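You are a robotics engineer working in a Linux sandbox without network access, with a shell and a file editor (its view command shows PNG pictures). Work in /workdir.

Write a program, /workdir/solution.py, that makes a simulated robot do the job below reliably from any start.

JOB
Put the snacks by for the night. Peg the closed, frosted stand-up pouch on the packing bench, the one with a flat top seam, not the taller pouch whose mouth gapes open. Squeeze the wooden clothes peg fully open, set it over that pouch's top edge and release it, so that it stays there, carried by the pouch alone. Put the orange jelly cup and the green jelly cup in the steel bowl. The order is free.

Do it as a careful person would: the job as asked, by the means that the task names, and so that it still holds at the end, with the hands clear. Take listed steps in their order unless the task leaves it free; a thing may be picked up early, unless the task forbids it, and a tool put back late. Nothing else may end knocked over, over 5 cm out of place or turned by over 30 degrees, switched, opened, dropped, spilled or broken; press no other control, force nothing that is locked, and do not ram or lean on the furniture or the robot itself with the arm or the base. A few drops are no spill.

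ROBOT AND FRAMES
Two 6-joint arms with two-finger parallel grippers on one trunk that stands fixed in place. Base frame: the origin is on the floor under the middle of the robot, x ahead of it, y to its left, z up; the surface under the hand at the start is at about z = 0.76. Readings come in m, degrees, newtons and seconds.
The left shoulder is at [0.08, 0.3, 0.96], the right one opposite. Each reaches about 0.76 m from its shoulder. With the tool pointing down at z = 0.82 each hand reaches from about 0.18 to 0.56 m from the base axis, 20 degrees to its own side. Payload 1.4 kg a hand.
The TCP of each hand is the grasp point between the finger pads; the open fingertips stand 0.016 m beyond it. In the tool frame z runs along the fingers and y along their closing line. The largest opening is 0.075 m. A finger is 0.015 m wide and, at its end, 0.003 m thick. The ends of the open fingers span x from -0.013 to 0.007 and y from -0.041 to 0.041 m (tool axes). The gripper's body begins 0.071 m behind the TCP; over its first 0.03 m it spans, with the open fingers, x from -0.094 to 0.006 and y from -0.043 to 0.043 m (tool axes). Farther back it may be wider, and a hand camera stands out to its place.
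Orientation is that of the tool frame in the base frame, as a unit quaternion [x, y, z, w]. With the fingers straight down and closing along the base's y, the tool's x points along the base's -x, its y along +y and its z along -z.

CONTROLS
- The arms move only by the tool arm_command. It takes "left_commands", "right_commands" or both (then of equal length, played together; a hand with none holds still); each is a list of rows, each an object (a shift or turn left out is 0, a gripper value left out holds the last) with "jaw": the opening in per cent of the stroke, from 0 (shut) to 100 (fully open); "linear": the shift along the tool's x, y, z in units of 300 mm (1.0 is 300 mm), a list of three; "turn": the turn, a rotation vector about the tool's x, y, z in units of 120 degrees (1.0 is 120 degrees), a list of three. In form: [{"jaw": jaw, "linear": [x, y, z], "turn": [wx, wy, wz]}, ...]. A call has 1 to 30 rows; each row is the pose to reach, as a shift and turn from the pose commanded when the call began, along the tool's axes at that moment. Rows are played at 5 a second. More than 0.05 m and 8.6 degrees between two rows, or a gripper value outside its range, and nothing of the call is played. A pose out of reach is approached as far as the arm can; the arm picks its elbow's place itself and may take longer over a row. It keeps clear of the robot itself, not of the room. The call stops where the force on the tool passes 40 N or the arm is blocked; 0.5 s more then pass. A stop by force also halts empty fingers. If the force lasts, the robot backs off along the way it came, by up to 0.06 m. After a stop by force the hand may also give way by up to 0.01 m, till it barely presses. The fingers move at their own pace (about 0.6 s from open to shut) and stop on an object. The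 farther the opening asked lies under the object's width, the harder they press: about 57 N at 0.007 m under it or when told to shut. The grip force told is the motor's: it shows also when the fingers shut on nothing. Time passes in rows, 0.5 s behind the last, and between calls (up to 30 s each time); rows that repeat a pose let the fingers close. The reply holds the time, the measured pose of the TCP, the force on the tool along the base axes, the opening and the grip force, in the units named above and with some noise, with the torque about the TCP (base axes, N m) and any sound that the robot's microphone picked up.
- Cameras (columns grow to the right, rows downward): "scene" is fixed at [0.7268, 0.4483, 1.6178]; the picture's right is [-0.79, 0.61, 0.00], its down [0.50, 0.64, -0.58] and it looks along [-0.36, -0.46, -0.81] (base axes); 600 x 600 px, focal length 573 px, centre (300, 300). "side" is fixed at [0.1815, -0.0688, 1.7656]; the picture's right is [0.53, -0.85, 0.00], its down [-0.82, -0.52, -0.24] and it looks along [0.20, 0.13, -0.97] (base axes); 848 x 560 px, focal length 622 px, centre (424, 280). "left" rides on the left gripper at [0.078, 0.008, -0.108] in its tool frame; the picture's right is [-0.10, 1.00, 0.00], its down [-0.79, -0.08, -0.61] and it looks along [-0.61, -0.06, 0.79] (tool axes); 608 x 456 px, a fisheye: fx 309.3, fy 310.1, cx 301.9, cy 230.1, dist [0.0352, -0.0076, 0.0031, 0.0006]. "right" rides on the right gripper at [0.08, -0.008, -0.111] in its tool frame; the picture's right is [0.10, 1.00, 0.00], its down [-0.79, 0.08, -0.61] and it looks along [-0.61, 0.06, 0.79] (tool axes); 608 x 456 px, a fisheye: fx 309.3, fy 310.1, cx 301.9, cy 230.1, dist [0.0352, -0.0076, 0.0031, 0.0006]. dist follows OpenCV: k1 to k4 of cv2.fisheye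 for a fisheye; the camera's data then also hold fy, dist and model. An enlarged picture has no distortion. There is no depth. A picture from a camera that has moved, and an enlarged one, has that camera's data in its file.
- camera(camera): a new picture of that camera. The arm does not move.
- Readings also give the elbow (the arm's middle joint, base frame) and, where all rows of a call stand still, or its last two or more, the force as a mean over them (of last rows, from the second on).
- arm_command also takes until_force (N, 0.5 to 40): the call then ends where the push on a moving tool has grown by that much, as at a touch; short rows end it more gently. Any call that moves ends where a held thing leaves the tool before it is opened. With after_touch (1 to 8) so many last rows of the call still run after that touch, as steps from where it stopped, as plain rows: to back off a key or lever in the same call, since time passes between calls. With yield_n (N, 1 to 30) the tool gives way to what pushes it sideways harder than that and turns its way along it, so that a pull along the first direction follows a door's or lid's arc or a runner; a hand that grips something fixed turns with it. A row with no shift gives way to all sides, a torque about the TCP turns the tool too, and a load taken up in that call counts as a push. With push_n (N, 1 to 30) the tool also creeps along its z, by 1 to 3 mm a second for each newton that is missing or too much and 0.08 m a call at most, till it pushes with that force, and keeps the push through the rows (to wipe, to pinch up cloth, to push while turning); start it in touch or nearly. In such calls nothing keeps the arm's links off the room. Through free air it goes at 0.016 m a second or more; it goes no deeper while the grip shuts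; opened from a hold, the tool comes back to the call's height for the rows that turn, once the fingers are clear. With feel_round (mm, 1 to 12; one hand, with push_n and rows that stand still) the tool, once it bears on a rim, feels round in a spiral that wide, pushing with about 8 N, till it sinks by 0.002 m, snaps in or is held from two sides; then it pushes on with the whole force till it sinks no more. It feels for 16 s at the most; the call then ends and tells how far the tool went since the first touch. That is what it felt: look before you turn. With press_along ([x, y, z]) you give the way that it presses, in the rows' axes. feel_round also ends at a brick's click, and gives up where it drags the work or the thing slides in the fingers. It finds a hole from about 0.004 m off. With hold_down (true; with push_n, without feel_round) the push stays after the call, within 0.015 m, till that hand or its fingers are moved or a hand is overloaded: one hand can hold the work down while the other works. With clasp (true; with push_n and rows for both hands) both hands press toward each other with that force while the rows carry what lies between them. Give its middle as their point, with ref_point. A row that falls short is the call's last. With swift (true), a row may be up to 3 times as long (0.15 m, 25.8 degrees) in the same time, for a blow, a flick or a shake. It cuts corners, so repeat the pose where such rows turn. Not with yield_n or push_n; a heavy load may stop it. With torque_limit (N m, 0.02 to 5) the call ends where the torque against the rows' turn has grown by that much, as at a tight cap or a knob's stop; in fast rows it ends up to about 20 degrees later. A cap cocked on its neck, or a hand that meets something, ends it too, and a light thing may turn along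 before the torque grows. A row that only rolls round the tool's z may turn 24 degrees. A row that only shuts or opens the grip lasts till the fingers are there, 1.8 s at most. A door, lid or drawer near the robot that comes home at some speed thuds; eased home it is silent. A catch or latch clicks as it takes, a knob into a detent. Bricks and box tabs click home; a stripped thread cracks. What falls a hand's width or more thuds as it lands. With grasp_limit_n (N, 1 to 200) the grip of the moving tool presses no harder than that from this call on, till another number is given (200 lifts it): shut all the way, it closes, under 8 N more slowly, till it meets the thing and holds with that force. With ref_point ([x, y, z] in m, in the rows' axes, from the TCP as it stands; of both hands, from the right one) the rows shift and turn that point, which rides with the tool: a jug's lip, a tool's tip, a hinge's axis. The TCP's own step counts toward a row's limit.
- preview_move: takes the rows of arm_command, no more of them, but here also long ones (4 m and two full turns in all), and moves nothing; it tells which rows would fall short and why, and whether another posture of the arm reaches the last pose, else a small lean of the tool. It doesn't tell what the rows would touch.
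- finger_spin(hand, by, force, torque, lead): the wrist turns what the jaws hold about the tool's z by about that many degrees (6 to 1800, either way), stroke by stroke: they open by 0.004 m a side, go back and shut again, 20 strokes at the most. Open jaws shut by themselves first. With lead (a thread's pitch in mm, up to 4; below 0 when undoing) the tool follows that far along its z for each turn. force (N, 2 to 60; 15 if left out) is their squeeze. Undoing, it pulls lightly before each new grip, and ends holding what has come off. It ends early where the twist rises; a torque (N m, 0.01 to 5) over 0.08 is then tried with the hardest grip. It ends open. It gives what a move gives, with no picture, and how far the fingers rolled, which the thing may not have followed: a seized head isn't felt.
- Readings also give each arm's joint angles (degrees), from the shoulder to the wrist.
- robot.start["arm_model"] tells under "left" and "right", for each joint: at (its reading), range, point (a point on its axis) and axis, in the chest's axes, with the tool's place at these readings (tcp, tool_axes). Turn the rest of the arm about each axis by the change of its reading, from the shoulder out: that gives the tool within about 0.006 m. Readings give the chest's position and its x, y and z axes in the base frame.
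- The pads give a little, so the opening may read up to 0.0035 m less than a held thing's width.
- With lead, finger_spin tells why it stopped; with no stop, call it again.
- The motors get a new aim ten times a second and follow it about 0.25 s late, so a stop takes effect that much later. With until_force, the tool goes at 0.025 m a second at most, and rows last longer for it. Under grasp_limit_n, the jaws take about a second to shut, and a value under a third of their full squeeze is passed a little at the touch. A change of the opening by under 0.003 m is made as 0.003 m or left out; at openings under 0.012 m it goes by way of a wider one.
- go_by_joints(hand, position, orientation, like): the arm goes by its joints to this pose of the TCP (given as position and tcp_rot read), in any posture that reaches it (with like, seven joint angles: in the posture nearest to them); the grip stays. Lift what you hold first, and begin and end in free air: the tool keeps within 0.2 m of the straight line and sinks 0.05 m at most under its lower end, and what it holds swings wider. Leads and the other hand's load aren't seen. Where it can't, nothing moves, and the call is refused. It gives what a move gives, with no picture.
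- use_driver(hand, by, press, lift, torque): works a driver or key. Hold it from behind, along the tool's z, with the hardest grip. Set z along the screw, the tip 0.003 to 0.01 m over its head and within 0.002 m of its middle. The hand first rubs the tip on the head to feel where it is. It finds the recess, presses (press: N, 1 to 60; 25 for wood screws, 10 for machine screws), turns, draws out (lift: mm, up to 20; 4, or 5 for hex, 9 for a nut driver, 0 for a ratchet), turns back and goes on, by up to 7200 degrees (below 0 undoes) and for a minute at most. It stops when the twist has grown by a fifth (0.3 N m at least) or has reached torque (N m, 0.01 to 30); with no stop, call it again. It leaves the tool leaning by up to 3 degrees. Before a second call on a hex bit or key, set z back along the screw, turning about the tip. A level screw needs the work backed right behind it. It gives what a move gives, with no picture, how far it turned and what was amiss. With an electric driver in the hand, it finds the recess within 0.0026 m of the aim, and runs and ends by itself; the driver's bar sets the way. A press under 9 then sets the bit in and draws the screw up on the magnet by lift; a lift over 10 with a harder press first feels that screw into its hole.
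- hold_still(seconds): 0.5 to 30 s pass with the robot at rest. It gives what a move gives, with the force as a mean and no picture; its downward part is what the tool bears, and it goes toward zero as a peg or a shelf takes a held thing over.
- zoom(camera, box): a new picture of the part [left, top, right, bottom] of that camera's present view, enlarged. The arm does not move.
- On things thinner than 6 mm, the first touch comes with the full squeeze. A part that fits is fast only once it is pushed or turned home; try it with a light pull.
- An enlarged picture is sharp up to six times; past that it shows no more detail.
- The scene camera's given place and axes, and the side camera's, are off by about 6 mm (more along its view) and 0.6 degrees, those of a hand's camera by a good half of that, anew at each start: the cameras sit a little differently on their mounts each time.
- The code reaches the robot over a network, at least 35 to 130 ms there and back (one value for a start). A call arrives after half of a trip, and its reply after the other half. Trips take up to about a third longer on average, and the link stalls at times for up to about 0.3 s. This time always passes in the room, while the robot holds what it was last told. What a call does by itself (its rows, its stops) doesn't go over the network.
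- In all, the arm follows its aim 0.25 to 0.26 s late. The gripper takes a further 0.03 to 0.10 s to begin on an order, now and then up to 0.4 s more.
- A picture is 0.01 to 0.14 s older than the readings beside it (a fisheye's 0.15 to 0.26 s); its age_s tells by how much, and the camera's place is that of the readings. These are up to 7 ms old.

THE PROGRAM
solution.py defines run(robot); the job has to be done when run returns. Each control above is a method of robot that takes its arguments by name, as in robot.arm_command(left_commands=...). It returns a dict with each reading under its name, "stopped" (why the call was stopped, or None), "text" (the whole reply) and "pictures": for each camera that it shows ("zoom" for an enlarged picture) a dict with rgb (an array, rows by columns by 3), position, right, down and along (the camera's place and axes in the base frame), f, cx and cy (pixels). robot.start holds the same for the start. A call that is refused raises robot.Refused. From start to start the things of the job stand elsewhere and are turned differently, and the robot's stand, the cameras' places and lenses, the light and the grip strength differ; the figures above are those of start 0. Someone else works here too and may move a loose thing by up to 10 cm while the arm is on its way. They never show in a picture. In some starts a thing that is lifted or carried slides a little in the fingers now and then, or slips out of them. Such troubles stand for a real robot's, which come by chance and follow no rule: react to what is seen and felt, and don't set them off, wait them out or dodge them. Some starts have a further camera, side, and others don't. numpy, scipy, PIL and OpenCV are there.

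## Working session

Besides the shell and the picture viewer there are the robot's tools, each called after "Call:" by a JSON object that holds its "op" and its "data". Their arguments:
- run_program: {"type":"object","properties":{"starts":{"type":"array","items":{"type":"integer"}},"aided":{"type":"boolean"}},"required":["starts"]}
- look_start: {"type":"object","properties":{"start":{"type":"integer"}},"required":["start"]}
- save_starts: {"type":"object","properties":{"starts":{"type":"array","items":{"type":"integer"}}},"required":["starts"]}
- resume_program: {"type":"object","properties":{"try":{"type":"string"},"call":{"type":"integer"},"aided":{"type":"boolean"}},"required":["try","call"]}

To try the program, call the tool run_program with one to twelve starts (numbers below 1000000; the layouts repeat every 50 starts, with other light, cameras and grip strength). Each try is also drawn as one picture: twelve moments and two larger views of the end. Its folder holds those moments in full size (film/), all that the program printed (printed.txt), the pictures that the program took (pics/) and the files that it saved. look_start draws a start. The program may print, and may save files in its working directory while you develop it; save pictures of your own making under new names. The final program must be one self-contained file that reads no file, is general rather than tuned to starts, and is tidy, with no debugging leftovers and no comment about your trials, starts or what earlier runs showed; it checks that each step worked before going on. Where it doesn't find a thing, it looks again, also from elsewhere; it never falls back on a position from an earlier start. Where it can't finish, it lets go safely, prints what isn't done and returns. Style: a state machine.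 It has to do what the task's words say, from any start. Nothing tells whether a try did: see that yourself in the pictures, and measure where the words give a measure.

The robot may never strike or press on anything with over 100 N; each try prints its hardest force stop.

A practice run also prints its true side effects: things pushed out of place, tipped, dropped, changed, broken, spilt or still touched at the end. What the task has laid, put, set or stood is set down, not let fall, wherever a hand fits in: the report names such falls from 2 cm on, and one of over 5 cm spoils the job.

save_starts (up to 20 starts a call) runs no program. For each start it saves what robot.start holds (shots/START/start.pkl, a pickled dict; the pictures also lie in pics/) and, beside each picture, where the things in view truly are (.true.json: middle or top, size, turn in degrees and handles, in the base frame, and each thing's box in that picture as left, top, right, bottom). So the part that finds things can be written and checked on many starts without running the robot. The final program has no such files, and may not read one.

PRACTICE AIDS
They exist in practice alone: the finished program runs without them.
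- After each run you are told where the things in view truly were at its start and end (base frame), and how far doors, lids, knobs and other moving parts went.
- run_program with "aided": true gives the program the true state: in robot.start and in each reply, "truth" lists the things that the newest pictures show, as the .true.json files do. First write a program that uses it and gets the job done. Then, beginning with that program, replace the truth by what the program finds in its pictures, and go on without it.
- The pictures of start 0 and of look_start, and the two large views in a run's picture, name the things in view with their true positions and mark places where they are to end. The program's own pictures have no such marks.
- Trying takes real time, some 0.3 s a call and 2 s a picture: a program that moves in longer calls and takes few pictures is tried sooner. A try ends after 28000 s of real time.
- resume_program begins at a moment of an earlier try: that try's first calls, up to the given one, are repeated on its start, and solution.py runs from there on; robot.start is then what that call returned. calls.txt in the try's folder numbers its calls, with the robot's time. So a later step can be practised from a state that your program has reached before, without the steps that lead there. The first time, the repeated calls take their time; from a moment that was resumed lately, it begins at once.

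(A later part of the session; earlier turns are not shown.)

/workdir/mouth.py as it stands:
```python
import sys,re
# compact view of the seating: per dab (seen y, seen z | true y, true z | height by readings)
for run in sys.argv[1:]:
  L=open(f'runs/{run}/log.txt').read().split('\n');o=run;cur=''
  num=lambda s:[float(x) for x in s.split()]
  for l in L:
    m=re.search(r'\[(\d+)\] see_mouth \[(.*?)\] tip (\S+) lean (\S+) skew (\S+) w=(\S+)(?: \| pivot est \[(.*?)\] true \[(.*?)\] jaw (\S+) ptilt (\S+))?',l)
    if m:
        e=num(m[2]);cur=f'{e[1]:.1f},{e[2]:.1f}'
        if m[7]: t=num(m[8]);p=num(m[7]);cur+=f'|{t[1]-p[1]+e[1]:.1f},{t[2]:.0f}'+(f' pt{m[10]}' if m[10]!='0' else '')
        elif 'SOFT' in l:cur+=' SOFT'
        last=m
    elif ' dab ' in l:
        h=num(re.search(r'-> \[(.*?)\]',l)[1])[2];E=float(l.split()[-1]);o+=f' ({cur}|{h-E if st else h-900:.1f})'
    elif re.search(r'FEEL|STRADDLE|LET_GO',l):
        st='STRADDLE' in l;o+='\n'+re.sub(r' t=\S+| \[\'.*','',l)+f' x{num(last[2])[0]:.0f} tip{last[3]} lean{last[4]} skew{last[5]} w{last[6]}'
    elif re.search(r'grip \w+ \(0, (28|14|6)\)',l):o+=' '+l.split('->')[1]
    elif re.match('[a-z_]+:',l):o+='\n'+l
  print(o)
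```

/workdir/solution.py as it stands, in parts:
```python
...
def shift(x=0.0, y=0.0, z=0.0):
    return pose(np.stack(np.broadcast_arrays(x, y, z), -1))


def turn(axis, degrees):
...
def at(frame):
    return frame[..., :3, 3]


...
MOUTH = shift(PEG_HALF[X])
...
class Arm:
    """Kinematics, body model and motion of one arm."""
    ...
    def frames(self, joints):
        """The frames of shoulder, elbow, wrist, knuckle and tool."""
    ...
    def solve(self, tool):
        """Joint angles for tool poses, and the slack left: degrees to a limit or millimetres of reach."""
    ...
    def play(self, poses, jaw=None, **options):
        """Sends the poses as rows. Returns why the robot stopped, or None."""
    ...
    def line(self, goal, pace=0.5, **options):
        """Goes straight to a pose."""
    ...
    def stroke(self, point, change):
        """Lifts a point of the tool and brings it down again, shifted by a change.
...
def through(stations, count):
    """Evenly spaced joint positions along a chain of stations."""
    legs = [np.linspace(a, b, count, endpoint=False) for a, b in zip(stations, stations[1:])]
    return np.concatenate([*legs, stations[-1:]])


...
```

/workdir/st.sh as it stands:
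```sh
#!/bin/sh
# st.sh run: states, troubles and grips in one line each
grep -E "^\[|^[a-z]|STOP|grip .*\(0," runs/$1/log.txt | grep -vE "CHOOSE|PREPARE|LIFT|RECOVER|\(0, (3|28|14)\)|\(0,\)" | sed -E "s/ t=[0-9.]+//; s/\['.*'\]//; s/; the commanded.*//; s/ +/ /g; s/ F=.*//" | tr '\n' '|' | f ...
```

Call:
{"op": "run_program", "data": {"starts": [6,8,9,15], "aided": true}}

```text
start 6: the program ran to its end; ended at 312 s after 201 calls; force stops 0; side effects: none; picture: runs/075_start6/film.png
truly, at the start (base frame, m): clothes peg jaw middle [0.423, 0.02, 0.769], turned to -0.0 degrees (shut 0.0, open 12.0); clothes peg middle [0.419, 0.018, 0.763], turned 23.0 degrees; green wafer roll pouch middle [0.594, 0.042, 0.84], turned -50.0 degrees; jelly cup middle [0.307, 0.014, 0.771], turned 18.0 degrees; steel mixing bowl middle [0.618, -0.262, 0.805], turned 39.0 degrees; jelly cup middle [0.374, -0.091, 0.771], turned -13.0 degrees; memo pad middle [0.579, 0.23, 0.764], turned -110.0 degrees; sealer timer dial middle [0.561, -0.465, 0.791], turned to 0.0 degrees (shut 0.0, open 240.0); clear wrapper middle [0.621, 0.261, 0.76], its own corners [[0.588, 0.299, 0.76], [0.58, 0.23, 0.76], [0.655, 0.222, 0.76], [0.662, 0.291, 0.76]], 100% lying open; sealer arm middle [0.713, -0.47, 0.902], turned to -0.0 degrees (shut 0.0, open 20.0); heat sealer middle [0.73, -0.47, 0.809], turned -90.0 degrees; tea carton flap middle [0.727, 0.112, 0.768], turned to 52.0 degrees (shut 0.0, open 88.0)
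truly, at the end (base frame, m): clothes peg jaw middle [0.557, 0.075, 0.946], turned to 3.8 degrees (shut 0.0, open 12.0); clothes peg middle [0.562, 0.079, 0.951], turned 123.0 degrees; green wafer roll pouch middle [0.594, 0.043, 0.84], turned -48.0 degrees; jelly cup middle [0.608, -0.24, 0.775], turned -65.0 degrees; steel mixing bowl middle [0.618, -0.262, 0.805], turned 39.0 degrees; jelly cup middle [0.61, -0.275, 0.775], turned -1.0 degrees; sealer timer dial middle [0.561, -0.465, 0.791], turned to 0.0 degrees (shut 0.0, open 240.0); memo pad middle [0.579, 0.23, 0.764], turned -110.0 degrees; clear wrapper middle [0.621, 0.261, 0.76], its own corners [[0.588, 0.299, 0.76], [0.58, 0.23, 0.76], [0.655, 0.222, 0.76], [0.662, 0.291, 0.76]], 100% lying open; sealer arm middle [0.713, -0.47, 0.902], turned to -0.0 degrees (shut 0.0, open 20.0)
truly, parts that move: clothes peg jaw turns from 0 (shut) to 12 (open) degrees: -0 at the start, -0 to 12 on the way, 3.8 at the end; sealer timer dial turns from 0 (shut) to 240 (open) degrees: 0 at the start, 0 to 0 on the way, 0 at the end; sealer arm turns from 0 (shut) to 20 (open) degrees: -0 at the start, -0 to -0 on the way, -0 at the end; tea carton flap turns from 0 (shut) to 88 (open) degrees: 52 at the start, 52 to 52 on the way, 52 at the end
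no side
take: the green is not where it was
All done.

start 8: the program ran to its end; ended at 382 s after 248 calls; force stops 0; side effects: none; picture: runs/075_start8/film.png
truly, at the start (base frame, m): clothes peg jaw middle [0.32, 0.02, 0.769], turned to -0.0 degrees (shut 0.0, open 12.0); clothes peg middle [0.316, 0.018, 0.763], turned 21.0 degrees; green wafer roll pouch middle [0.57, 0.057, 0.84], turned 125.0 degrees; jelly cup middle [0.357, 0.099, 0.771], turned 71.0 degrees; steel mixing bowl middle [0.68, -0.196, 0.805], turned -1.0 degrees; jelly cup middle [0.458, -0.302, 0.771], turned -19.0 degrees; memo pad middle [0.579, 0.23, 0.764], turned -110.0 degrees; sealer timer dial middle [0.561, -0.465, 0.791], turned to 0.0 degrees (shut 0.0, open 240.0); clear wrapper middle [0.621, 0.261, 0.76], its own corners [[0.588, 0.299, 0.76], [0.58, 0.23, 0.76], [0.655, 0.222, 0.76], [0.662, 0.291, 0.76]], 100% lying open; sealer arm middle [0.713, -0.47, 0.902], turned to -0.0 degrees (shut 0.0, open 20.0); heat sealer middle [0.73, -0.47, 0.809], turned -90.0 degrees; tea carton flap middle [0.727, 0.112, 0.768], turned to 52.0 degrees (shut 0.0, open 88.0)
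truly, at the end (base frame, m): clothes peg jaw middle [0.536, 0.089, 0.946], turned to 5.9 degrees (shut 0.0, open 12.0); clothes peg middle [0.541, 0.093, 0.952], turned 60.0 degrees; green wafer roll pouch middle [0.57, 0.057, 0.84], turned 127.0 degrees; jelly cup middle [0.686, -0.214, 0.775], turned 79.0 degrees; steel mixing bowl middle [0.68, -0.196, 0.805], turned -1.0 degrees; jelly cup middle [0.667, -0.175, 0.775], turned -24.0 degrees; sealer timer dial middle [0.561, -0.465, 0.791], turned to 0.0 degrees (shut 0.0, open 240.0); memo pad middle [0.579, 0.23, 0.764], turned -110.0 degrees; clear wrapper middle [0.621, 0.261, 0.76], its own corners [[0.588, 0.299, 0.76], [0.58, 0.23, 0.76], [0.655, 0.222, 0.76], [0.662, 0.291, 0.76]], 100% lying open; sealer arm middle [0.713, -0.47, 0.902], turned to -0.0 degrees (shut 0.0, open 20.0)
truly, parts that move: clothes peg jaw turns from 0 (shut) to 12 (open) degrees: -0 at the start, -0 to 12 on the way, 5.9 at the end; sealer timer dial turns from 0 (shut) to 240 (open) degrees: 0 at the start, 0 to 0 on the way, 0 at the end; sealer arm turns from 0 (shut) to 20 (open) degrees: -0 at the start, -0 to -0 on the way, -0 at the end; tea carton flap turns from 0 (shut) to 88 (open) degrees: 52 at the start, 52 to 52 on the way, 52 at the end
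take: the orange is not where it was
inspect: the orange is not where it was
All done.

start 9: the program ran to its end; ended at 387 s after 233 calls; force stops 0; side effects: none; picture: runs/075_start9/film.png
truly, at the start (base frame, m): clothes peg jaw middle [0.367, 0.008, 0.769], turned to -0.0 degrees (shut 0.0, open 12.0); clothes peg middle [0.367, 0.013, 0.763], turned -95.0 degrees; green wafer roll pouch middle [0.454, 0.091, 0.84], turned -46.0 degrees; jelly cup middle [0.356, 0.243, 0.771], turned -25.0 degrees; steel mixing bowl middle [0.602, -0.125, 0.805], turned 83.0 degrees; jelly cup middle [0.367, -0.062, 0.771], turned 54.0 degrees; sealer timer dial middle [0.561, -0.365, 0.791], turned to 0.0 degrees (shut 0.0, open 240.0); memo pad middle [0.579, 0.33, 0.764], turned -110.0 degrees; clear wrapper middle [0.621, 0.361, 0.76], its own corners [[0.588, 0.399, 0.76], [0.58, 0.33, 0.76], [0.655, 0.322, 0.76], [0.662, 0.391, 0.76]], 100% lying open; sealer arm middle [0.713, -0.37, 0.902], turned to -0.0 degrees (shut 0.0, open 20.0); heat sealer middle [0.73, -0.37, 0.809], turned -90.0 degrees; tea carton flap middle [0.727, 0.212, 0.768], turned to 52.0 degrees (shut 0.0, open 88.0); foil tea packet middle [0.795, 0.217, 0.77], turned 94.0 degrees; tea carton middle [0.793, 0.217, 0.772], turned 94.0 degrees
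truly, at the end (base frame, m): clothes peg jaw middle [0.42, 0.131, 0.948], turned to 3.6 degrees (shut 0.0, open 12.0); clothes peg middle [0.415, 0.126, 0.952], turned -159.0 degrees; green wafer roll pouch middle [0.459, 0.088, 0.84], turned -46.0 degrees; jelly cup middle [0.586, -0.108, 0.775], turned 119.0 degrees; steel mixing bowl middle [0.602, -0.125, 0.805], turned 83.0 degrees; jelly cup middle [0.594, -0.146, 0.775], turned 4.0 degrees; sealer timer dial middle [0.561, -0.365, 0.791], turned to 0.0 degrees (shut 0.0, open 240.0); memo pad middle [0.579, 0.33, 0.764], turned -110.0 degrees; sealer arm middle [0.713, -0.37, 0.902], turned to -0.0 degrees (shut 0.0, open 20.0); clear wrapper middle [0.621, 0.361, 0.76], its own corners [[0.588, 0.399, 0.76], [0.58, 0.33, 0.76], [0.655, 0.322, 0.76], [0.662, 0.391, 0.76]], 100% lying open
truly, parts that move: clothes peg jaw turns from 0 (shut) to 12 (open) degrees: -0 at the start, -0 to 12 on the way, 3.6 at the end; sealer timer dial turns from 0 (shut) to 240 (open) degrees: 0 at the start, 0 to 0 on the way, 0 at the end; sealer arm turns from 0 (shut) to 20 (open) degrees: -0 at the start, -0 to -0 on the way, -0 at the end; tea carton flap turns from 0 (shut) to 88 (open) degrees: 52 at the start, 52 to 52 on the way, 52 at the end
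no side
take: the orange is not where it was
All done.

start 15: the program ran to its end; ended at 686 s after 443 calls; force stops 0; side effects: peg was dropped, not set down; picture: runs/075_start15/film.png
truly, at the start (base frame, m): clothes peg jaw middle [0.395, -0.043, 0.769], turned to -0.0 degrees (shut 0.0, open 12.0); clothes peg middle [0.4, -0.044, 0.763], turned 172.0 degrees; green wafer roll pouch middle [0.597, 0.082, 0.84], turned 99.0 degrees; jelly cup middle [0.346, 0.289, 0.771], turned 157.0 degrees; steel mixing bowl middle [0.67, -0.193, 0.805], turned 73.0 degrees; jelly cup middle [0.266, -0.139, 0.771], turned 14.0 degrees; memo pad middle [0.529, 0.28, 0.764], turned -110.0 degrees; sealer timer dial middle [0.511, -0.415, 0.791], turned to 0.0 degrees (shut 0.0, open 240.0); clear wrapper middle [0.571, 0.311, 0.76], its own corners [[0.538, 0.349, 0.76], [0.53, 0.28, 0.76], [0.605, 0.272, 0.76], [0.612, 0.341, 0.76]], 100% lying open; sealer arm middle [0.663, -0.42, 0.902], turned to -0.0 degrees (shut 0.0, open 20.0); heat sealer middle [0.68, -0.42, 0.809], turned -90.0 degrees; tea carton flap middle [0.677, 0.162, 0.768], turned to 52.0 degrees (shut 0.0, open 88.0); foil tea packet middle [0.745, 0.167, 0.77], turned 94.0 degrees; tea carton middle [0.743, 0.167, 0.772], turned 94.0 degrees; spiral biscuit middle [0.802, 0.413, 0.791], turned 128.0 degrees; spiral biscuit middle [0.807, 0.387, 0.777], turned 137.0 degrees
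truly, at the end (base frame, m): clothes peg jaw middle [0.57, 0.089, 0.77], turned to -0.0 degrees (shut 0.0, open 12.0); clothes peg middle [0.569, 0.094, 0.763], turned -80.0 degrees; green wafer roll pouch middle [0.602, 0.095, 0.84]; jelly cup middle [0.675, -0.218, 0.775], turned 163.0 degrees; steel mixing bowl middle [0.67, -0.193, 0.805], turned 73.0 degrees; jelly cup middle [0.662, -0.172, 0.775], turned -29.0 degrees; sealer timer dial middle [0.511, -0.415, 0.791], turned to 0.0 degrees (shut 0.0, open 240.0); memo pad middle [0.529, 0.28, 0.764], turned -110.0 degrees; sealer arm middle [0.663, -0.42, 0.902], turned to -0.0 degrees (shut 0.0, open 20.0); clear wrapper middle [0.571, 0.311, 0.76], its own corners [[0.538, 0.349, 0.76], [0.53, 0.28, 0.76], [0.605, 0.272, 0.76], [0.612, 0.341, 0.76]], 100% lying open; heat sealer middle [0.68, -0.42, 0.809], turned -90.0 degrees
truly, parts that move: clothes peg jaw turns from 0 (shut) to 12 (open) degrees: -0 at the start, -0 to 12 on the way, -0 at the end; sealer timer dial turns from 0 (shut) to 240 (open) degrees: 0 at the start, 0 to 0 on the way, 0 at the end; sealer arm turns from 0 (shut) to 20 (open) degrees: -0 at the start, -0 to -0 on the way, -0 at the end; tea carton flap turns from 0 (shut) to 88 (open) degrees: 52 at the start, 52 to 52 on the way, 52 at the end
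e peg has not stayed on the pouch
take: no hand can get at the peg
take: no hand can get at the peg
take: no hand can get at the peg
take: no hand can get at the peg
take: no hand can get at the peg
take: no hand can get at the peg
take: no hand can get at the peg
take: no hand can get at the peg
take: no hand can get at the peg
take: no hand can get at the peg
take: no hand can get at the peg
take: no hand can get at the peg
take: no hand can get at the peg
Not done: the peg on the closed pouch
```

```bash
cd /workdir; for s in 6 8 9 15; do echo == $s; ./st.sh 075_start$s | cut -c1-1200; done; python3 mouth.py 075_start6 075_start8 075_start9 075_start15
```

```text
== 6
no side|[9] INSPECT None|[17] TAKE right|take: the green is not where it was|[26] INSPECT right|[34] TAKE right| [43] grip right (0, 18) -> 0.027|[44] PUT_IN_BOWL right|[63] INSPECT right|[70] TAKE right| [79] grip right (0, 18) -> 0.0268|[80] PUT_IN_BOWL right|[97] INSPECT right|[104] TAKE left| [114] grip left (0, 200) -> 0.0088|[115] RELAY left|[131] INSPECT left|[138] TAKE left| [151] grip left (0, 200) -> 0.0081|[154] APPROACH left|[156] HOVER left|[165] FEEL_EDGE left|[186] STRADDLE left|[191] LET_GO left| [194] grip left (0, 6) -> 0.0096|[197] CHECK_PEG left|
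== 8
[9] INSPECT None|[17] TAKE right| [27] grip right (0, 18) -> 0.0272|[28] PUT_IN_BOWL right|[47] INSPECT right|[55] TAKE right|take: the orange is not where it was|[63] INSPECT right|inspect: the orange is not where it was|[74] INSPECT right|[81] TAKE right| [92] grip right (0, 18) -> 0.0254|[93] PUT_IN_BOWL right|[111] INSPECT right|[118] TAKE left| [131] grip left (0, 200) -> 0.009|[132] RELAY left|[144] INSPECT left|[151] TAKE left| [169] grip right (0, 200) -> 0.009|[170] RELAY right|[182] INSPECT right|[189] TAKE left| [203] grip left (0, 200) -> 0.0073|[206] APPROACH left|[208] HOVER left|[218] FEEL_EDGE left|[233] STRADDLE left|[238] LET_GO left| [241] grip left (0, 6) -> 0.0089|[244] CHECK_PEG left|
== 9
no side|[9] INSPECT None|[17] TAKE right| [27] grip right (0, 18) -> 0.027|[28] PUT_IN_BOWL right|[47] INSPECT right|[54] TAKE left|take: the orange is not where it was|[61] INSPECT left|[67] TAKE left| [76] grip left (0, 18) -> 0.0272|[77] RELAY left|[92] INSPECT left|[99] TAKE right| [111] grip right (0, 18) -> 0.0266|[112] PUT_IN_BOWL right|[130] INSPECT right|[137] TAKE left| [148] grip left (0, 200) -> 0.009|[149] RELAY left|[162] INSPECT left|[169] TAKE left| [179] grip left (0, 200) -> 0.0078|[182] APPROACH left|[184] HOVER left|[197] FEEL_EDGE left|[218] STRADDLE left|[223] LET_GO left| [226] grip left (0, 6) -> 0.0102|[229] CHECK_PEG left|
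== 15
[9] INSPECT None|[17] TAKE right|take: the green is not where it was|[26] INSPECT right|[34] TAKE right| [43] grip right (0, 18) -> 0.0267|[44] PUT_IN_BOWL right|[63] INSPECT right|[70] TAKE left| [82] grip left (0, 18) -> 0.0263|[83] RELAY left|[96] INSPECT left|[104] TAKE right| [116] grip right (0, 18) -> 0.0269|[117] PUT_IN_BOWL right|[136] INSPECT right|[143] TAKE left| [156] grip left (0, 200) -> 0.0088|[157] RELAY left|[171] INSPECT left|[178] TAKE left| [192] grip left (0, 200) -> 0.0077|[195] APPROACH left|[197] HOVER left|[211] FEEL_EDGE left|[242] STRADDLE left|[289] LET_GO left| [292] grip left (0, 6) -> 0.0088|[295] CHECK_PEG left|check_peg: the peg has not stayed on the pouch|[303] INSPECT left|[310] TAKE left|take: no hand can get at the peg|[314] INSPECT left|[321] TAKE left|take: no hand can get at the peg|[325] INSPECT left|[332] TAKE left|take: no hand can get at the peg|[336] INSPECT left|[343] TAKE left|take: no hand can get at the peg|[347] INSPECT left|[354] TAKE left|take: no hand can get at the peg|[358] INSPECT left|[365] TAKE left|take: no hand can get at the peg|[369] INSPECT left|[376] TAKE left|take: no hand can get at the peg|[380] INSPECT left|[387] 
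075_start6
take: the green is not where it was
[165] FEEL_EDGE x-44 tip0.2 lean-0.0 skew-0.2 w0.0065 (1.4,8.4|1.0,9|16.6) (3.3,6.7|3.2,8|15.7) (5.2,3.7|5.4,6|13.6) (5.0,4.1|5.4,5|13.0) (5.4,3.3|5.5,5|12.7) (6.2,1.6|5.4,2|10.1) (6.4,-0.6|6.1,0|7.8) (7.4,-0.8|7.8,0|7.8) (7.4,-0.1|7.2,0|7.9) (6.0,-0.7|6.3,0|8.0)
[186] STRADDLE x-38 tip1.2 lean1.0 skew-0.0 w0.0068 (-1.5,0.2|-1.8,0|0.4) (-0.6,-4.8|-1.9,-3|-3.2)
[191] LET_GO x-40 tip0.3 lean-0.1 skew1.4 w0.0068  0.007 F=28.3  0.007 F=16.8  0.0096 F=7.6
075_start8
take: the orange is not where it was
inspect: the orange is not where it was
[218] FEEL_EDGE x45 tip-0.1 lean-0.2 skew-0.4 w0.0072 (10.4,5.5|10.1,5|19.7) (7.5,4.1|7.5,4|18.0) (7.0,3.1|6.3,1|16.2) (5.7,0.1|5.3,0|14.4) (5.5,0.3|5.8,0|14.4) (3.7,0.5|4.0,0|14.3) (4.5,0.1|6.1,0|14.1)
[233] STRADDLE x38 tip-1.7 lean-1.3 skew-0.7 w0.0072 (2.1,0.2|1.4,0|-0.1) (0.4,-1.4|0.2,-2|-2.2)
[238] LET_GO x41 tip-1.3 lean-1.2 skew-1.0 w0.0072  0.0074 F=30.6  0.0082 F=15.2  0.0089 F=10.0
075_start9
take: the orange is not where it was
[197] FEEL_EDGE x-46 tip0.1 lean-2.0 skew0.5 w0.0076 (4.6,5.4|5.4,6|24.6) (4.8,1.9|5.6,2|20.7) (5.8,2.7|6.3,3|21.4) (5.8,2.9|5.6,0|19.6) (6.6,0.7|7.1,1|19.1) (4.5,0.6|4.9,1|19.3) (6.5,-0.8|6.5,0|17.7) (7.3,-0.5|7.3,0|17.7) (6.1,-0.2|6.7,0|18.0) (6.3,-0.7|6.2,0|17.7)
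[218] STRADDLE x-48 tip1.3 lean3.4 skew-1.4 w0.0076 (-3.5,0.1|-2.1,0|0.4) (-1.3,-4.4|0.2,-4|-3.5)
[223] LET_GO x-52 tip0.3 lean1.5 skew-0.2 w0.0076  0.008 F=30.3  0.0088 F=16.5  0.0102 F=7.3
075_start15
take: the green is not where it was
[211] FEEL_EDGE x43 tip-6.3 lean-0.3 skew0.6 w0.0073 (8.0,2.6|8.3,4|25.1) (8.5,2.3|8.5,3|24.4) (5.4,2.0|6.0,1|23.2) (6.8,-0.3|6.5,-1|21.0) (6.8,-1.6|4.9,-1 pt2|21.6) (8.5,-1.8|7.8,-1|20.6) (6.9,-0.5|3.6,-1 pt2|22.0) (3.7,-1.3|1.1,-1 pt1|21.7) (6.6,0.1|3.0,-1 pt2|21.8) (6.9,0.8|1.9,-1 pt3|22.3) (7.7,-1.3|2.3,-1 pt4|22.0) (8.7,-1.3|3.8,-1 pt3|21.9) (7.7,-1.1|0.5,-2 pt4|22.2) (9.5,-0.6|1.4,-3 pt5|22.1) (9.3,-2.0|0.8,-3 pt5|21.5)
[242] STRADDLE x34 tip-16.3 lean-0.6 skew10.2 w0.0074 (2.3,-0.7|-5.3,-2 pt4|1.2) (1.0,-0.4|-6.3,-3 pt4|0.8) (1.1,-0.7|-6.0,-3 pt4|0.8) (0.7,-0.7|-7.6,-3 pt5|0.7) (-0.9,-0.1|-7.0,-3 pt4|0.8) (-0.6,-0.7|-5.3,-2 pt3|0.1) (-1.5,-0.3|-8.5,-3 pt4|0.6) (-1.7,-0.1|-8.2,-3 pt4|0.5) (-1.7,0.2|-10.2,-3 pt5|1.1) (-1.4,-0.0|-8.8,-3 pt4|0.5) (-1.6,0.0|-10.7,-3 pt5|1.0) (-0.9,-1.0|-6.7,-3 pt3|0.4) (-0.6,-0.6|-4.9,-3 pt2|0.0) (-0.0,0.9|-2.5,-3 pt1|-0.5) (1.2,1.0|-1.8,-3 pt1|-0.7) (-0.9,-10.4|-1.6,-12|-10.9) (-1.6,-8.5|-4.2,-9 pt2|-7.1) (-0.2,-7.5|-2.6,-9 pt1|-6.9) (-5.4,1.6|-10.3,1 pt4|3.8) (-2.6,1.7|-7.3,0 pt2|2.7) (0.3,-9.8|-0.1,-10|-8.8) (-0.8,1.5|-5.5,1 pt3|3.4) (0.1,-2.0|1.1,-4|-2.5)
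[289] LET_GO x28 tip-8.5 lean-1.7 skew-0.5 w0.0074  0.0077 F=30.0  0.0083 F=15.8  0.0088 F=8.5
check_peg: the peg has not stayed on the pouch
take: no hand can get at the peg
take: no hand can get at the peg
take: no hand can get at the peg
take: no hand can get at the peg
take: no hand can get at the peg
take: no hand can get at the peg
take: no hand can get at the peg
take: no hand can get at the peg
take: no hand can get at the peg
take: no hand can get at the peg
take: no hand can get at the peg
take: no hand can get at the peg
take: no hand can get at the peg
```

```bash
cd /workdir && cat > x_stroke.py <<'EOF'

np.set_printoptions(precision=1, suppress=True, linewidth=200)
def run(robot):
    class L:
        readings = robot.start
        def move(s, **k):
            s.readings = robot.arm_command(**k); return s.readings['stopped']
    link = L(); arm = Arm(link, 'left'); M = shift(0.017, 0, 0.025) @ turn(Y, -30) @ MOUTH
    arm.line(shift(z=0.03) @ arm.tool)
    print(arm.joints)
    q = arm.joints; print((at(arm.frames(q + np.eye(6))[-1] @ M) - at(arm.frames(q)[-1] @ M)).T * 1000)
    def series(tag, f, n=8):
        P = []
        for k in range(n):
            f(k); P.append(at(arm.tool @ M) * 1000)
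        P = np.array(P); P -= P[0]
        print(tag, 'x', P[:, 0], 'y', P[:, 1], 'z', P[:, 2])
    def go(stations, n=5):
        aim = arm.solve(arm.command)[0]
        arm.play(arm.frames(through([aim + s for s in [np.zeros(6), *stations]], n)[1:])[-1])
    e = np.eye(6)
    series('A', lambda k: arm.stroke(M, np.zeros(3)))
    series('B', lambda k: go([-2.5 * e[1], -1.25 * e[1], 0 * e[1]]))
    series('B slow', lambda k: go([-2.5 * e[1], -1.0 * e[1], -0.4 * e[1], 0 * e[1]]))
    series('C', lambda k: go([0.12 * e[1]], 2), 12)
    go([-3 * e[1], -1.5 * e[1]])
    series('C fine', lambda k: go([0.05 * e[1]], 1), 20)
EOF
(cat src/a_*.py src/c_*.py; cat x_stroke.py) > solution.py; sed -n 209,212p runs/075_start15/calls.txt
```

```text
209 283.1 s zoom
210 284.8 s arm_command
211 285.8 s arm_command
212 285.9 s zoom
```

Call:
{"op": "resume_program", "data": {"try": "075_start15", "call": 211, "aided": true}}

```text
start 15: the program ran to its end; ended at 427 s after 58 calls; force stops 0; side effects: peg is still touched; peg jaw is still touched; picture: runs/076_start15/film.png
truly, at the start (base frame, m): clothes peg jaw middle [0.395, -0.043, 0.769], turned to -0.0 degrees (shut 0.0, open 12.0); clothes peg middle [0.4, -0.044, 0.763], turned 172.0 degrees; green wafer roll pouch middle [0.597, 0.082, 0.84], turned 99.0 degrees; jelly cup middle [0.346, 0.289, 0.771], turned 157.0 degrees; steel mixing bowl middle [0.67, -0.193, 0.805], turned 73.0 degrees; jelly cup middle [0.266, -0.139, 0.771], turned 14.0 degrees; memo pad middle [0.529, 0.28, 0.764], turned -110.0 degrees; sealer timer dial middle [0.511, -0.415, 0.791], turned to 0.0 degrees (shut 0.0, open 240.0); clear wrapper middle [0.571, 0.311, 0.76], its own corners [[0.538, 0.349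, 0.76], [0.53, 0.28, 0.76], [0.605, 0.272, 0.76], [0.612, 0.341, 0.76]], 100% lying open; sealer arm middle [0.663, -0.42, 0.902], turned to -0.0 degrees (shut 0.0, open 20.0); heat sealer middle [0.68, -0.42, 0.809], turned -90.0 degrees; tea carton flap middle [0.677, 0.162, 0.768], turned to 52.0 degrees (shut 0.0, open 88.0); foil tea packet middle [0.745, 0.167, 0.77], turned 94.0 degrees; tea carton middle [0.743, 0.167, 0.772], turned 94.0 degrees; spiral biscuit middle [0.802, 0.413, 0.791], turned 128.0 degrees; spiral biscuit middle [0.807, 0.387, 0.777], turned 137.0 degrees
truly, at the end (base frame, m): clothes peg jaw middle [0.572, 0.124, 0.983], turned to 12.0 degrees (shut 0.0, open 12.0); clothes peg middle [0.578, 0.125, 0.989], turned 24.0 degrees; green wafer roll pouch middle [0.597, 0.082, 0.84], turned 99.0 degrees; jelly cup middle [0.675, -0.218, 0.775], turned 163.0 degrees; steel mixing bowl middle [0.67, -0.193, 0.805], turned 73.0 degrees; jelly cup middle [0.662, -0.172, 0.775], turned -29.0 degrees; tea carton flap middle [0.677, 0.162, 0.768], turned to 52.0 degrees (shut 0.0, open 88.0); memo pad middle [0.529, 0.28, 0.764], turned -110.0 degrees; tea carton middle [0.743, 0.167, 0.772], turned 94.0 degrees; foil tea packet middle [0.745, 0.167, 0.77], turned 94.0 degrees; clear wrapper middle [0.571, 0.311, 0.76], its own corners [[0.538, 0.349, 0.76], [0.53, 0.28, 0.76], [0.605, 0.272, 0.76], [0.612, 0.341, 0.76]], 100% lying open; sealer timer dial middle [0.511, -0.415, 0.791], turned to 0.0 degrees (shut 0.0, open 240.0); sealer arm middle [0.663, -0.42, 0.902], turned to -0.0 degrees (shut 0.0, open 20.0); vanilla sachet middle [0.847, 0.164, 0.764], turned -108.0 degrees; spiral biscuit middle [0.807, 0.387, 0.777], turned 137.0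 degrees; spiral biscuit middle [0.802, 0.413, 0.791], turned 128.0 degrees
truly, parts that move: clothes peg jaw turns from 0 (shut) to 12 (open) degrees: -0 at the start, -0 to 12 on the way, 12 at the end; sealer timer dial turns from 0 (shut) to 240 (open) degrees: 0 at the start, 0 to 0 on the way, 0 at the end; sealer arm turns from 0 (shut) to 20 (open) degrees: -0 at the start, -0 to -0 on the way, -0 at the end; tea carton flap turns from 0 (shut) to 88 (open) degrees: 52 at the start, 52 to 52 on the way, 52 at the end
[  6.2  36.7  59.3  49.6  37.4 -58.4]
[[-3.1 -0.1 -3.7 -4.3  1.5 -1.6]
 [-9.1  0.   0.4  0.5  3.2 -0.4]
 [ 0.  -9.  -6.2 -1.9 -1.7 -0.2]]
A x [ 0.   0.9  0.4 -0.3  0.6  0.4  0.5  0.2] y [ 0.   0.1 -0.7 -0.7 -0.8 -0.4 -0.3 -0.1] z [ 0.   5.7  2.2  2.   1.2  3.2 -1.2  5.9]
B x [ 0.  -0.4  0.7  0.8  1.3 -0.1  1.7  0.5] y [ 0.  -0.3 -0.3 -0.3  0.3 -0.6  0.3  0. ] z [ 0.  -1.5  1.7 -0.9  2.1  1.   0.7  0.4]
B slow x [ 0.   0.2  1.6  0.7  0.6  0.6 -0.1  1.2] y [ 0.  -0.5  0.6  1.   0.7  0.7  0.5  0.9] z [ 0.  -0.4  1.9 -1.1  1.3  0.4  1.1  1.9]
C x [0.  0.2 0.4 1.  1.4 0.2 0.7 1.1 1.9 1.5 1.4 1.7] y [ 0.  -0.1  0.2 -1.1  0.1 -0.  -0.  -0.  -0.5  0.5 -0.2 -0.5] z [  0.   -1.8  -1.7  -1.2  -2.2  -6.4  -7.4  -7.5  -8.4 -10.6 -11.8 -11.6]
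C fine x [ 0.   0.   0.1 -0.1 -0.1 -0.   0.1  0.1  0.6  0.5  0.5  0.5  0.5  0.5 -0.8 -0.3 -0.2 -0.2 -0.2 -0. ] y [ 0.   0.   0.2 -0.3 -0.3 -0.2 -0.2 -0.2 -0.4 -0.4 -0.4 -0.3 -0.4 -0.4 -0.7  0.   0.  -0.1 -0.1  0.1] z [ 0.   0.  -0.8 -1.  -1.  -1.  -1.  -1.1 -1.2 -1.1 -1.2 -1.6 -1.7 -1.7 -5.  -5.  -5.1 -5.  -5.1 -6. ]
```

```bash
cd /workdir && ls && wc -l src/*.py && cat build.sh && cat src/a_geometry.py
```

```text
__pycache__
build.sh
dev.py
e1.py
e10.py
e11.py
e12.py
e13.py
e14.py
e15.py
e16.py
e17.py
e18.py
e19.py
e2.py
e3.py
e4.py
e5.py
e6.py
e7.py
e8.py
e9.py
ed.py
exp.sh
exp_head.py
kin.py
lab.py
lg.sh
lying.pkl
mode.txt
mont.py
mouth.py
noside.txt
o1.txt
o2.txt
p1.py
pics
rings.pkl
runs
shots
show.py
solution.py
src
src_old1
src_old2
st.sh
start0
strip.py
t1.py
t10.py
t11.py
t12.py
t13.py
t14.py
t15.py
t16.py
t17.py
t18.py
t19.py
t2.py
t20.py
t21.py
t22.py
t23.py
t24.py
t25.py
t26.py
t27.py
t28.py
t29.py
t3.py
t30.py
t31.py
t32.py
t33.py
t34.py
t35.py
t36.py
t4.py
t40.py
t41.py
t42.py
t43.py
t44.py
t5.py
t6.py
t7.py
t8.py
t9.py
truth.py
v
x_slip.py
x_stroke.py
  137 src/a_geometry.py
  412 src/b_vision.py
  222 src/c_arm.py
  263 src/d_plan.py
  570 src/e_job.py
  101 src/z_debug.py
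 1705 total
#!/bin/sh
cd /workdir
if [ "$1" = final ]; then cat src/[a-y]_*.py > solution.py; else cat src/*.py > solution.py; fi
python3 -c "import ast;ast.parse(open('solution.py').read())" && wc -l solution.py
"""Puts both jelly cups in the steel bowl and pegs the closed wafer-roll pouch.

Poses are 4 x 4 matrices in the base frame. Lengths are in metres, angles in degrees.
"""
import itertools
import operator

import cv2
import numpy as np
from scipy.ndimage import binary_fill_holes, map_coordinates
from scipy.optimize import least_squares
from scipy.spatial.transform import Rotation

# ------------------------------------------------------------------ geometry

X, Y, Z = 0, 1, 2
UP = np.array([0.0, 0.0, 1.0])
norm, inverse = np.linalg.norm, np.linalg.inv
first, second = operator.itemgetter(0), operator.itemgetter(1)


def pose(position, rotation=np.eye(3)):
    position = np.asarray(position, float)
    result = np.zeros(np.broadcast_shapes(position.shape[:-1], rotation.shape[:-2]) + (4, 4))
    result[..., :3, :3], result[..., :3, 3], result[..., 3, 3] = rotation, position, 1
    return result


def shift(x=0.0, y=0.0, z=0.0):
    return pose(np.stack(np.broadcast_arrays(x, y, z), -1))


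def turn(axis, degrees):
    angle = np.radians(degrees)
    result = pose(np.zeros(np.shape(angle) + (3,)))
    i, j = (axis + 1) % 3, (axis + 2) % 3
    result[..., i, i] = result[..., j, j] = np.cos(angle)
    result[..., j, i], result[..., i, j] = np.sin(angle), -np.sin(angle)
    return result


def twist(step):
    """The pose for a shift (first three numbers) and a rotation vector (last three)."""
    return pose(step[:3], Rotation.from_rotvec(step[3:], degrees=True).as_matrix())


def untwist(frame):
    return np.r_[frame[:3, 3], Rotation.from_matrix(frame[:3, :3]).as_rotvec(degrees=True)]


def at(frame):
    return frame[..., :3, 3]


def carry(frame, points):
    """Points given in a frame, expressed in that frame's parent."""
    return np.asarray(points) @ np.swapaxes(frame[..., :3, :3], -1, -2) + at(frame)[..., None, :]


def heading(frame):
    return np.degrees(np.arctan2(frame[1, X], frame[0, X]))


def apart(a, b):
    """The level distance between two poses."""
    return norm(at(a)[..., :2] - at(b)[..., :2], axis=-1)


def grid(*values):
    """All combinations of the values, one array for each argument."""
    return np.array(list(itertools.product(*values)), float).T


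def circle(radius, height=0.0, count=36):
    return carry(turn(Z, np.arange(count) * 360 / count), [[radius, 0, height]])[:, 0]


# ------------------------------------------------------------------ the things of the job

BENCH = 0.76

# Jelly cup: stands on its flange. Origin in the middle of the flange.
CUP = [circle(0.0195, 0.0005),
       np.r_[circle(0.0145, 0.001), circle(0.012, 0.016), circle(0.007, 0.0225)]]

# Bowl: part of a sphere with a flat bottom. Origin in the middle of the rim.
BOWL_RIM, BOWL_SPHERE, BOWL_HEIGHT, BOWL_DEPTH = 0.1, 0.094, 0.09, 0.087

# Peg: origin at the hinge, x toward the mouth, y along the hinge.
PEG_HALF, PEG_OPEN, PEG_ON_SEAM = np.array([0.036, 0.005, 0.006]), 12.0, 4.5

# Closed pouch: origin amid the upper ends of its wafer rolls, x along the seam.
ROLLS_HEIGHT, POUCH_HEIGHT = 0.1045, 0.159
SEAM = shift(0, 0.0011, POUCH_HEIGHT - ROLLS_HEIGHT) @ turn(Z, 2.8)  # the middle of its top edge
ROLL_ENDS = 0.001 * np.array([
    [-29.7, -12.5, -1.3], [-14.0, -11.7, -0.8], [0.3, -11.7, 0.0], [13.5, -10.7, -1.3],
    [32.0, -11.0, 1.3], [-38.0, 0.7, 0.1], [-21.2, -0.3, -0.3], [-8.6, 1.3, 0.7],
    [7.2, 0.4, 1.0], [23.2, -0.8, -1.3], [36.8, -1.2, -0.2], [-31.1, 11.5, -0.8],
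    [-14.5, 11.3, 1.1], [0.1, 11.8, 0.2], [14.5, 10.5, 0.8], [29.4, 12.3, 0.7]])

# Heat sealer, only an obstacle: half size of its base, and its raised lever seen from there.
SEALER_HALF = np.array([0.16, 0.04, 0.04])
SEALER_LEVER = shift(-0.017, 0, 0.102) @ turn(Y, 20)


CUPS = ('green', 'orange')
MOUTH = shift(PEG_HALF[X])

# The ways in which each thing can rest, seen from a level frame on the bench under it.
RESTS = {
    'peg': [shift(z=PEG_HALF[Y if roll % 180 else Z]) @ turn(X, roll) for roll in range(0, 360, 90)],
    'bowl': [shift(z=BOWL_HEIGHT)],
    'pouch': [shift(z=ROLLS_HEIGHT)],
    **dict.fromkeys(CUPS, [shift(), shift(z=0.0177) @ turn(Y, 115), shift(z=0.0225) @ turn(Y, 180)]),
}


def footprint(name, place):
    """The level frame on the bench under a thing, and the way it rests there."""
    rest = max(RESTS[name], key=lambda rest: rest[Z, :3] @ place[Z, :3])
    return shift(*at(place)[:2], BENCH) @ turn(Z, heading(place @ inverse(rest))), rest


def settle(name, place):
    """The nearest pose in which a thing rests on the bench."""
    foot, rest = footprint(name, place)
    return foot @ rest


def peg_slats(opening=0.0):
    """The peg's two slats as convex pieces."""
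    profile = [(0.036, 0), (0.036, 0.006), (-0.036, 0.006), (-0.036, 0.004), (0, 0)]
    slat = np.array([(x, y, z) for x, z in profile for y in (-0.005, 0.005)])
    slat = carry(turn(Y, -opening / 2), slat)
    return [slat, slat * [1, 1, -1]]
```

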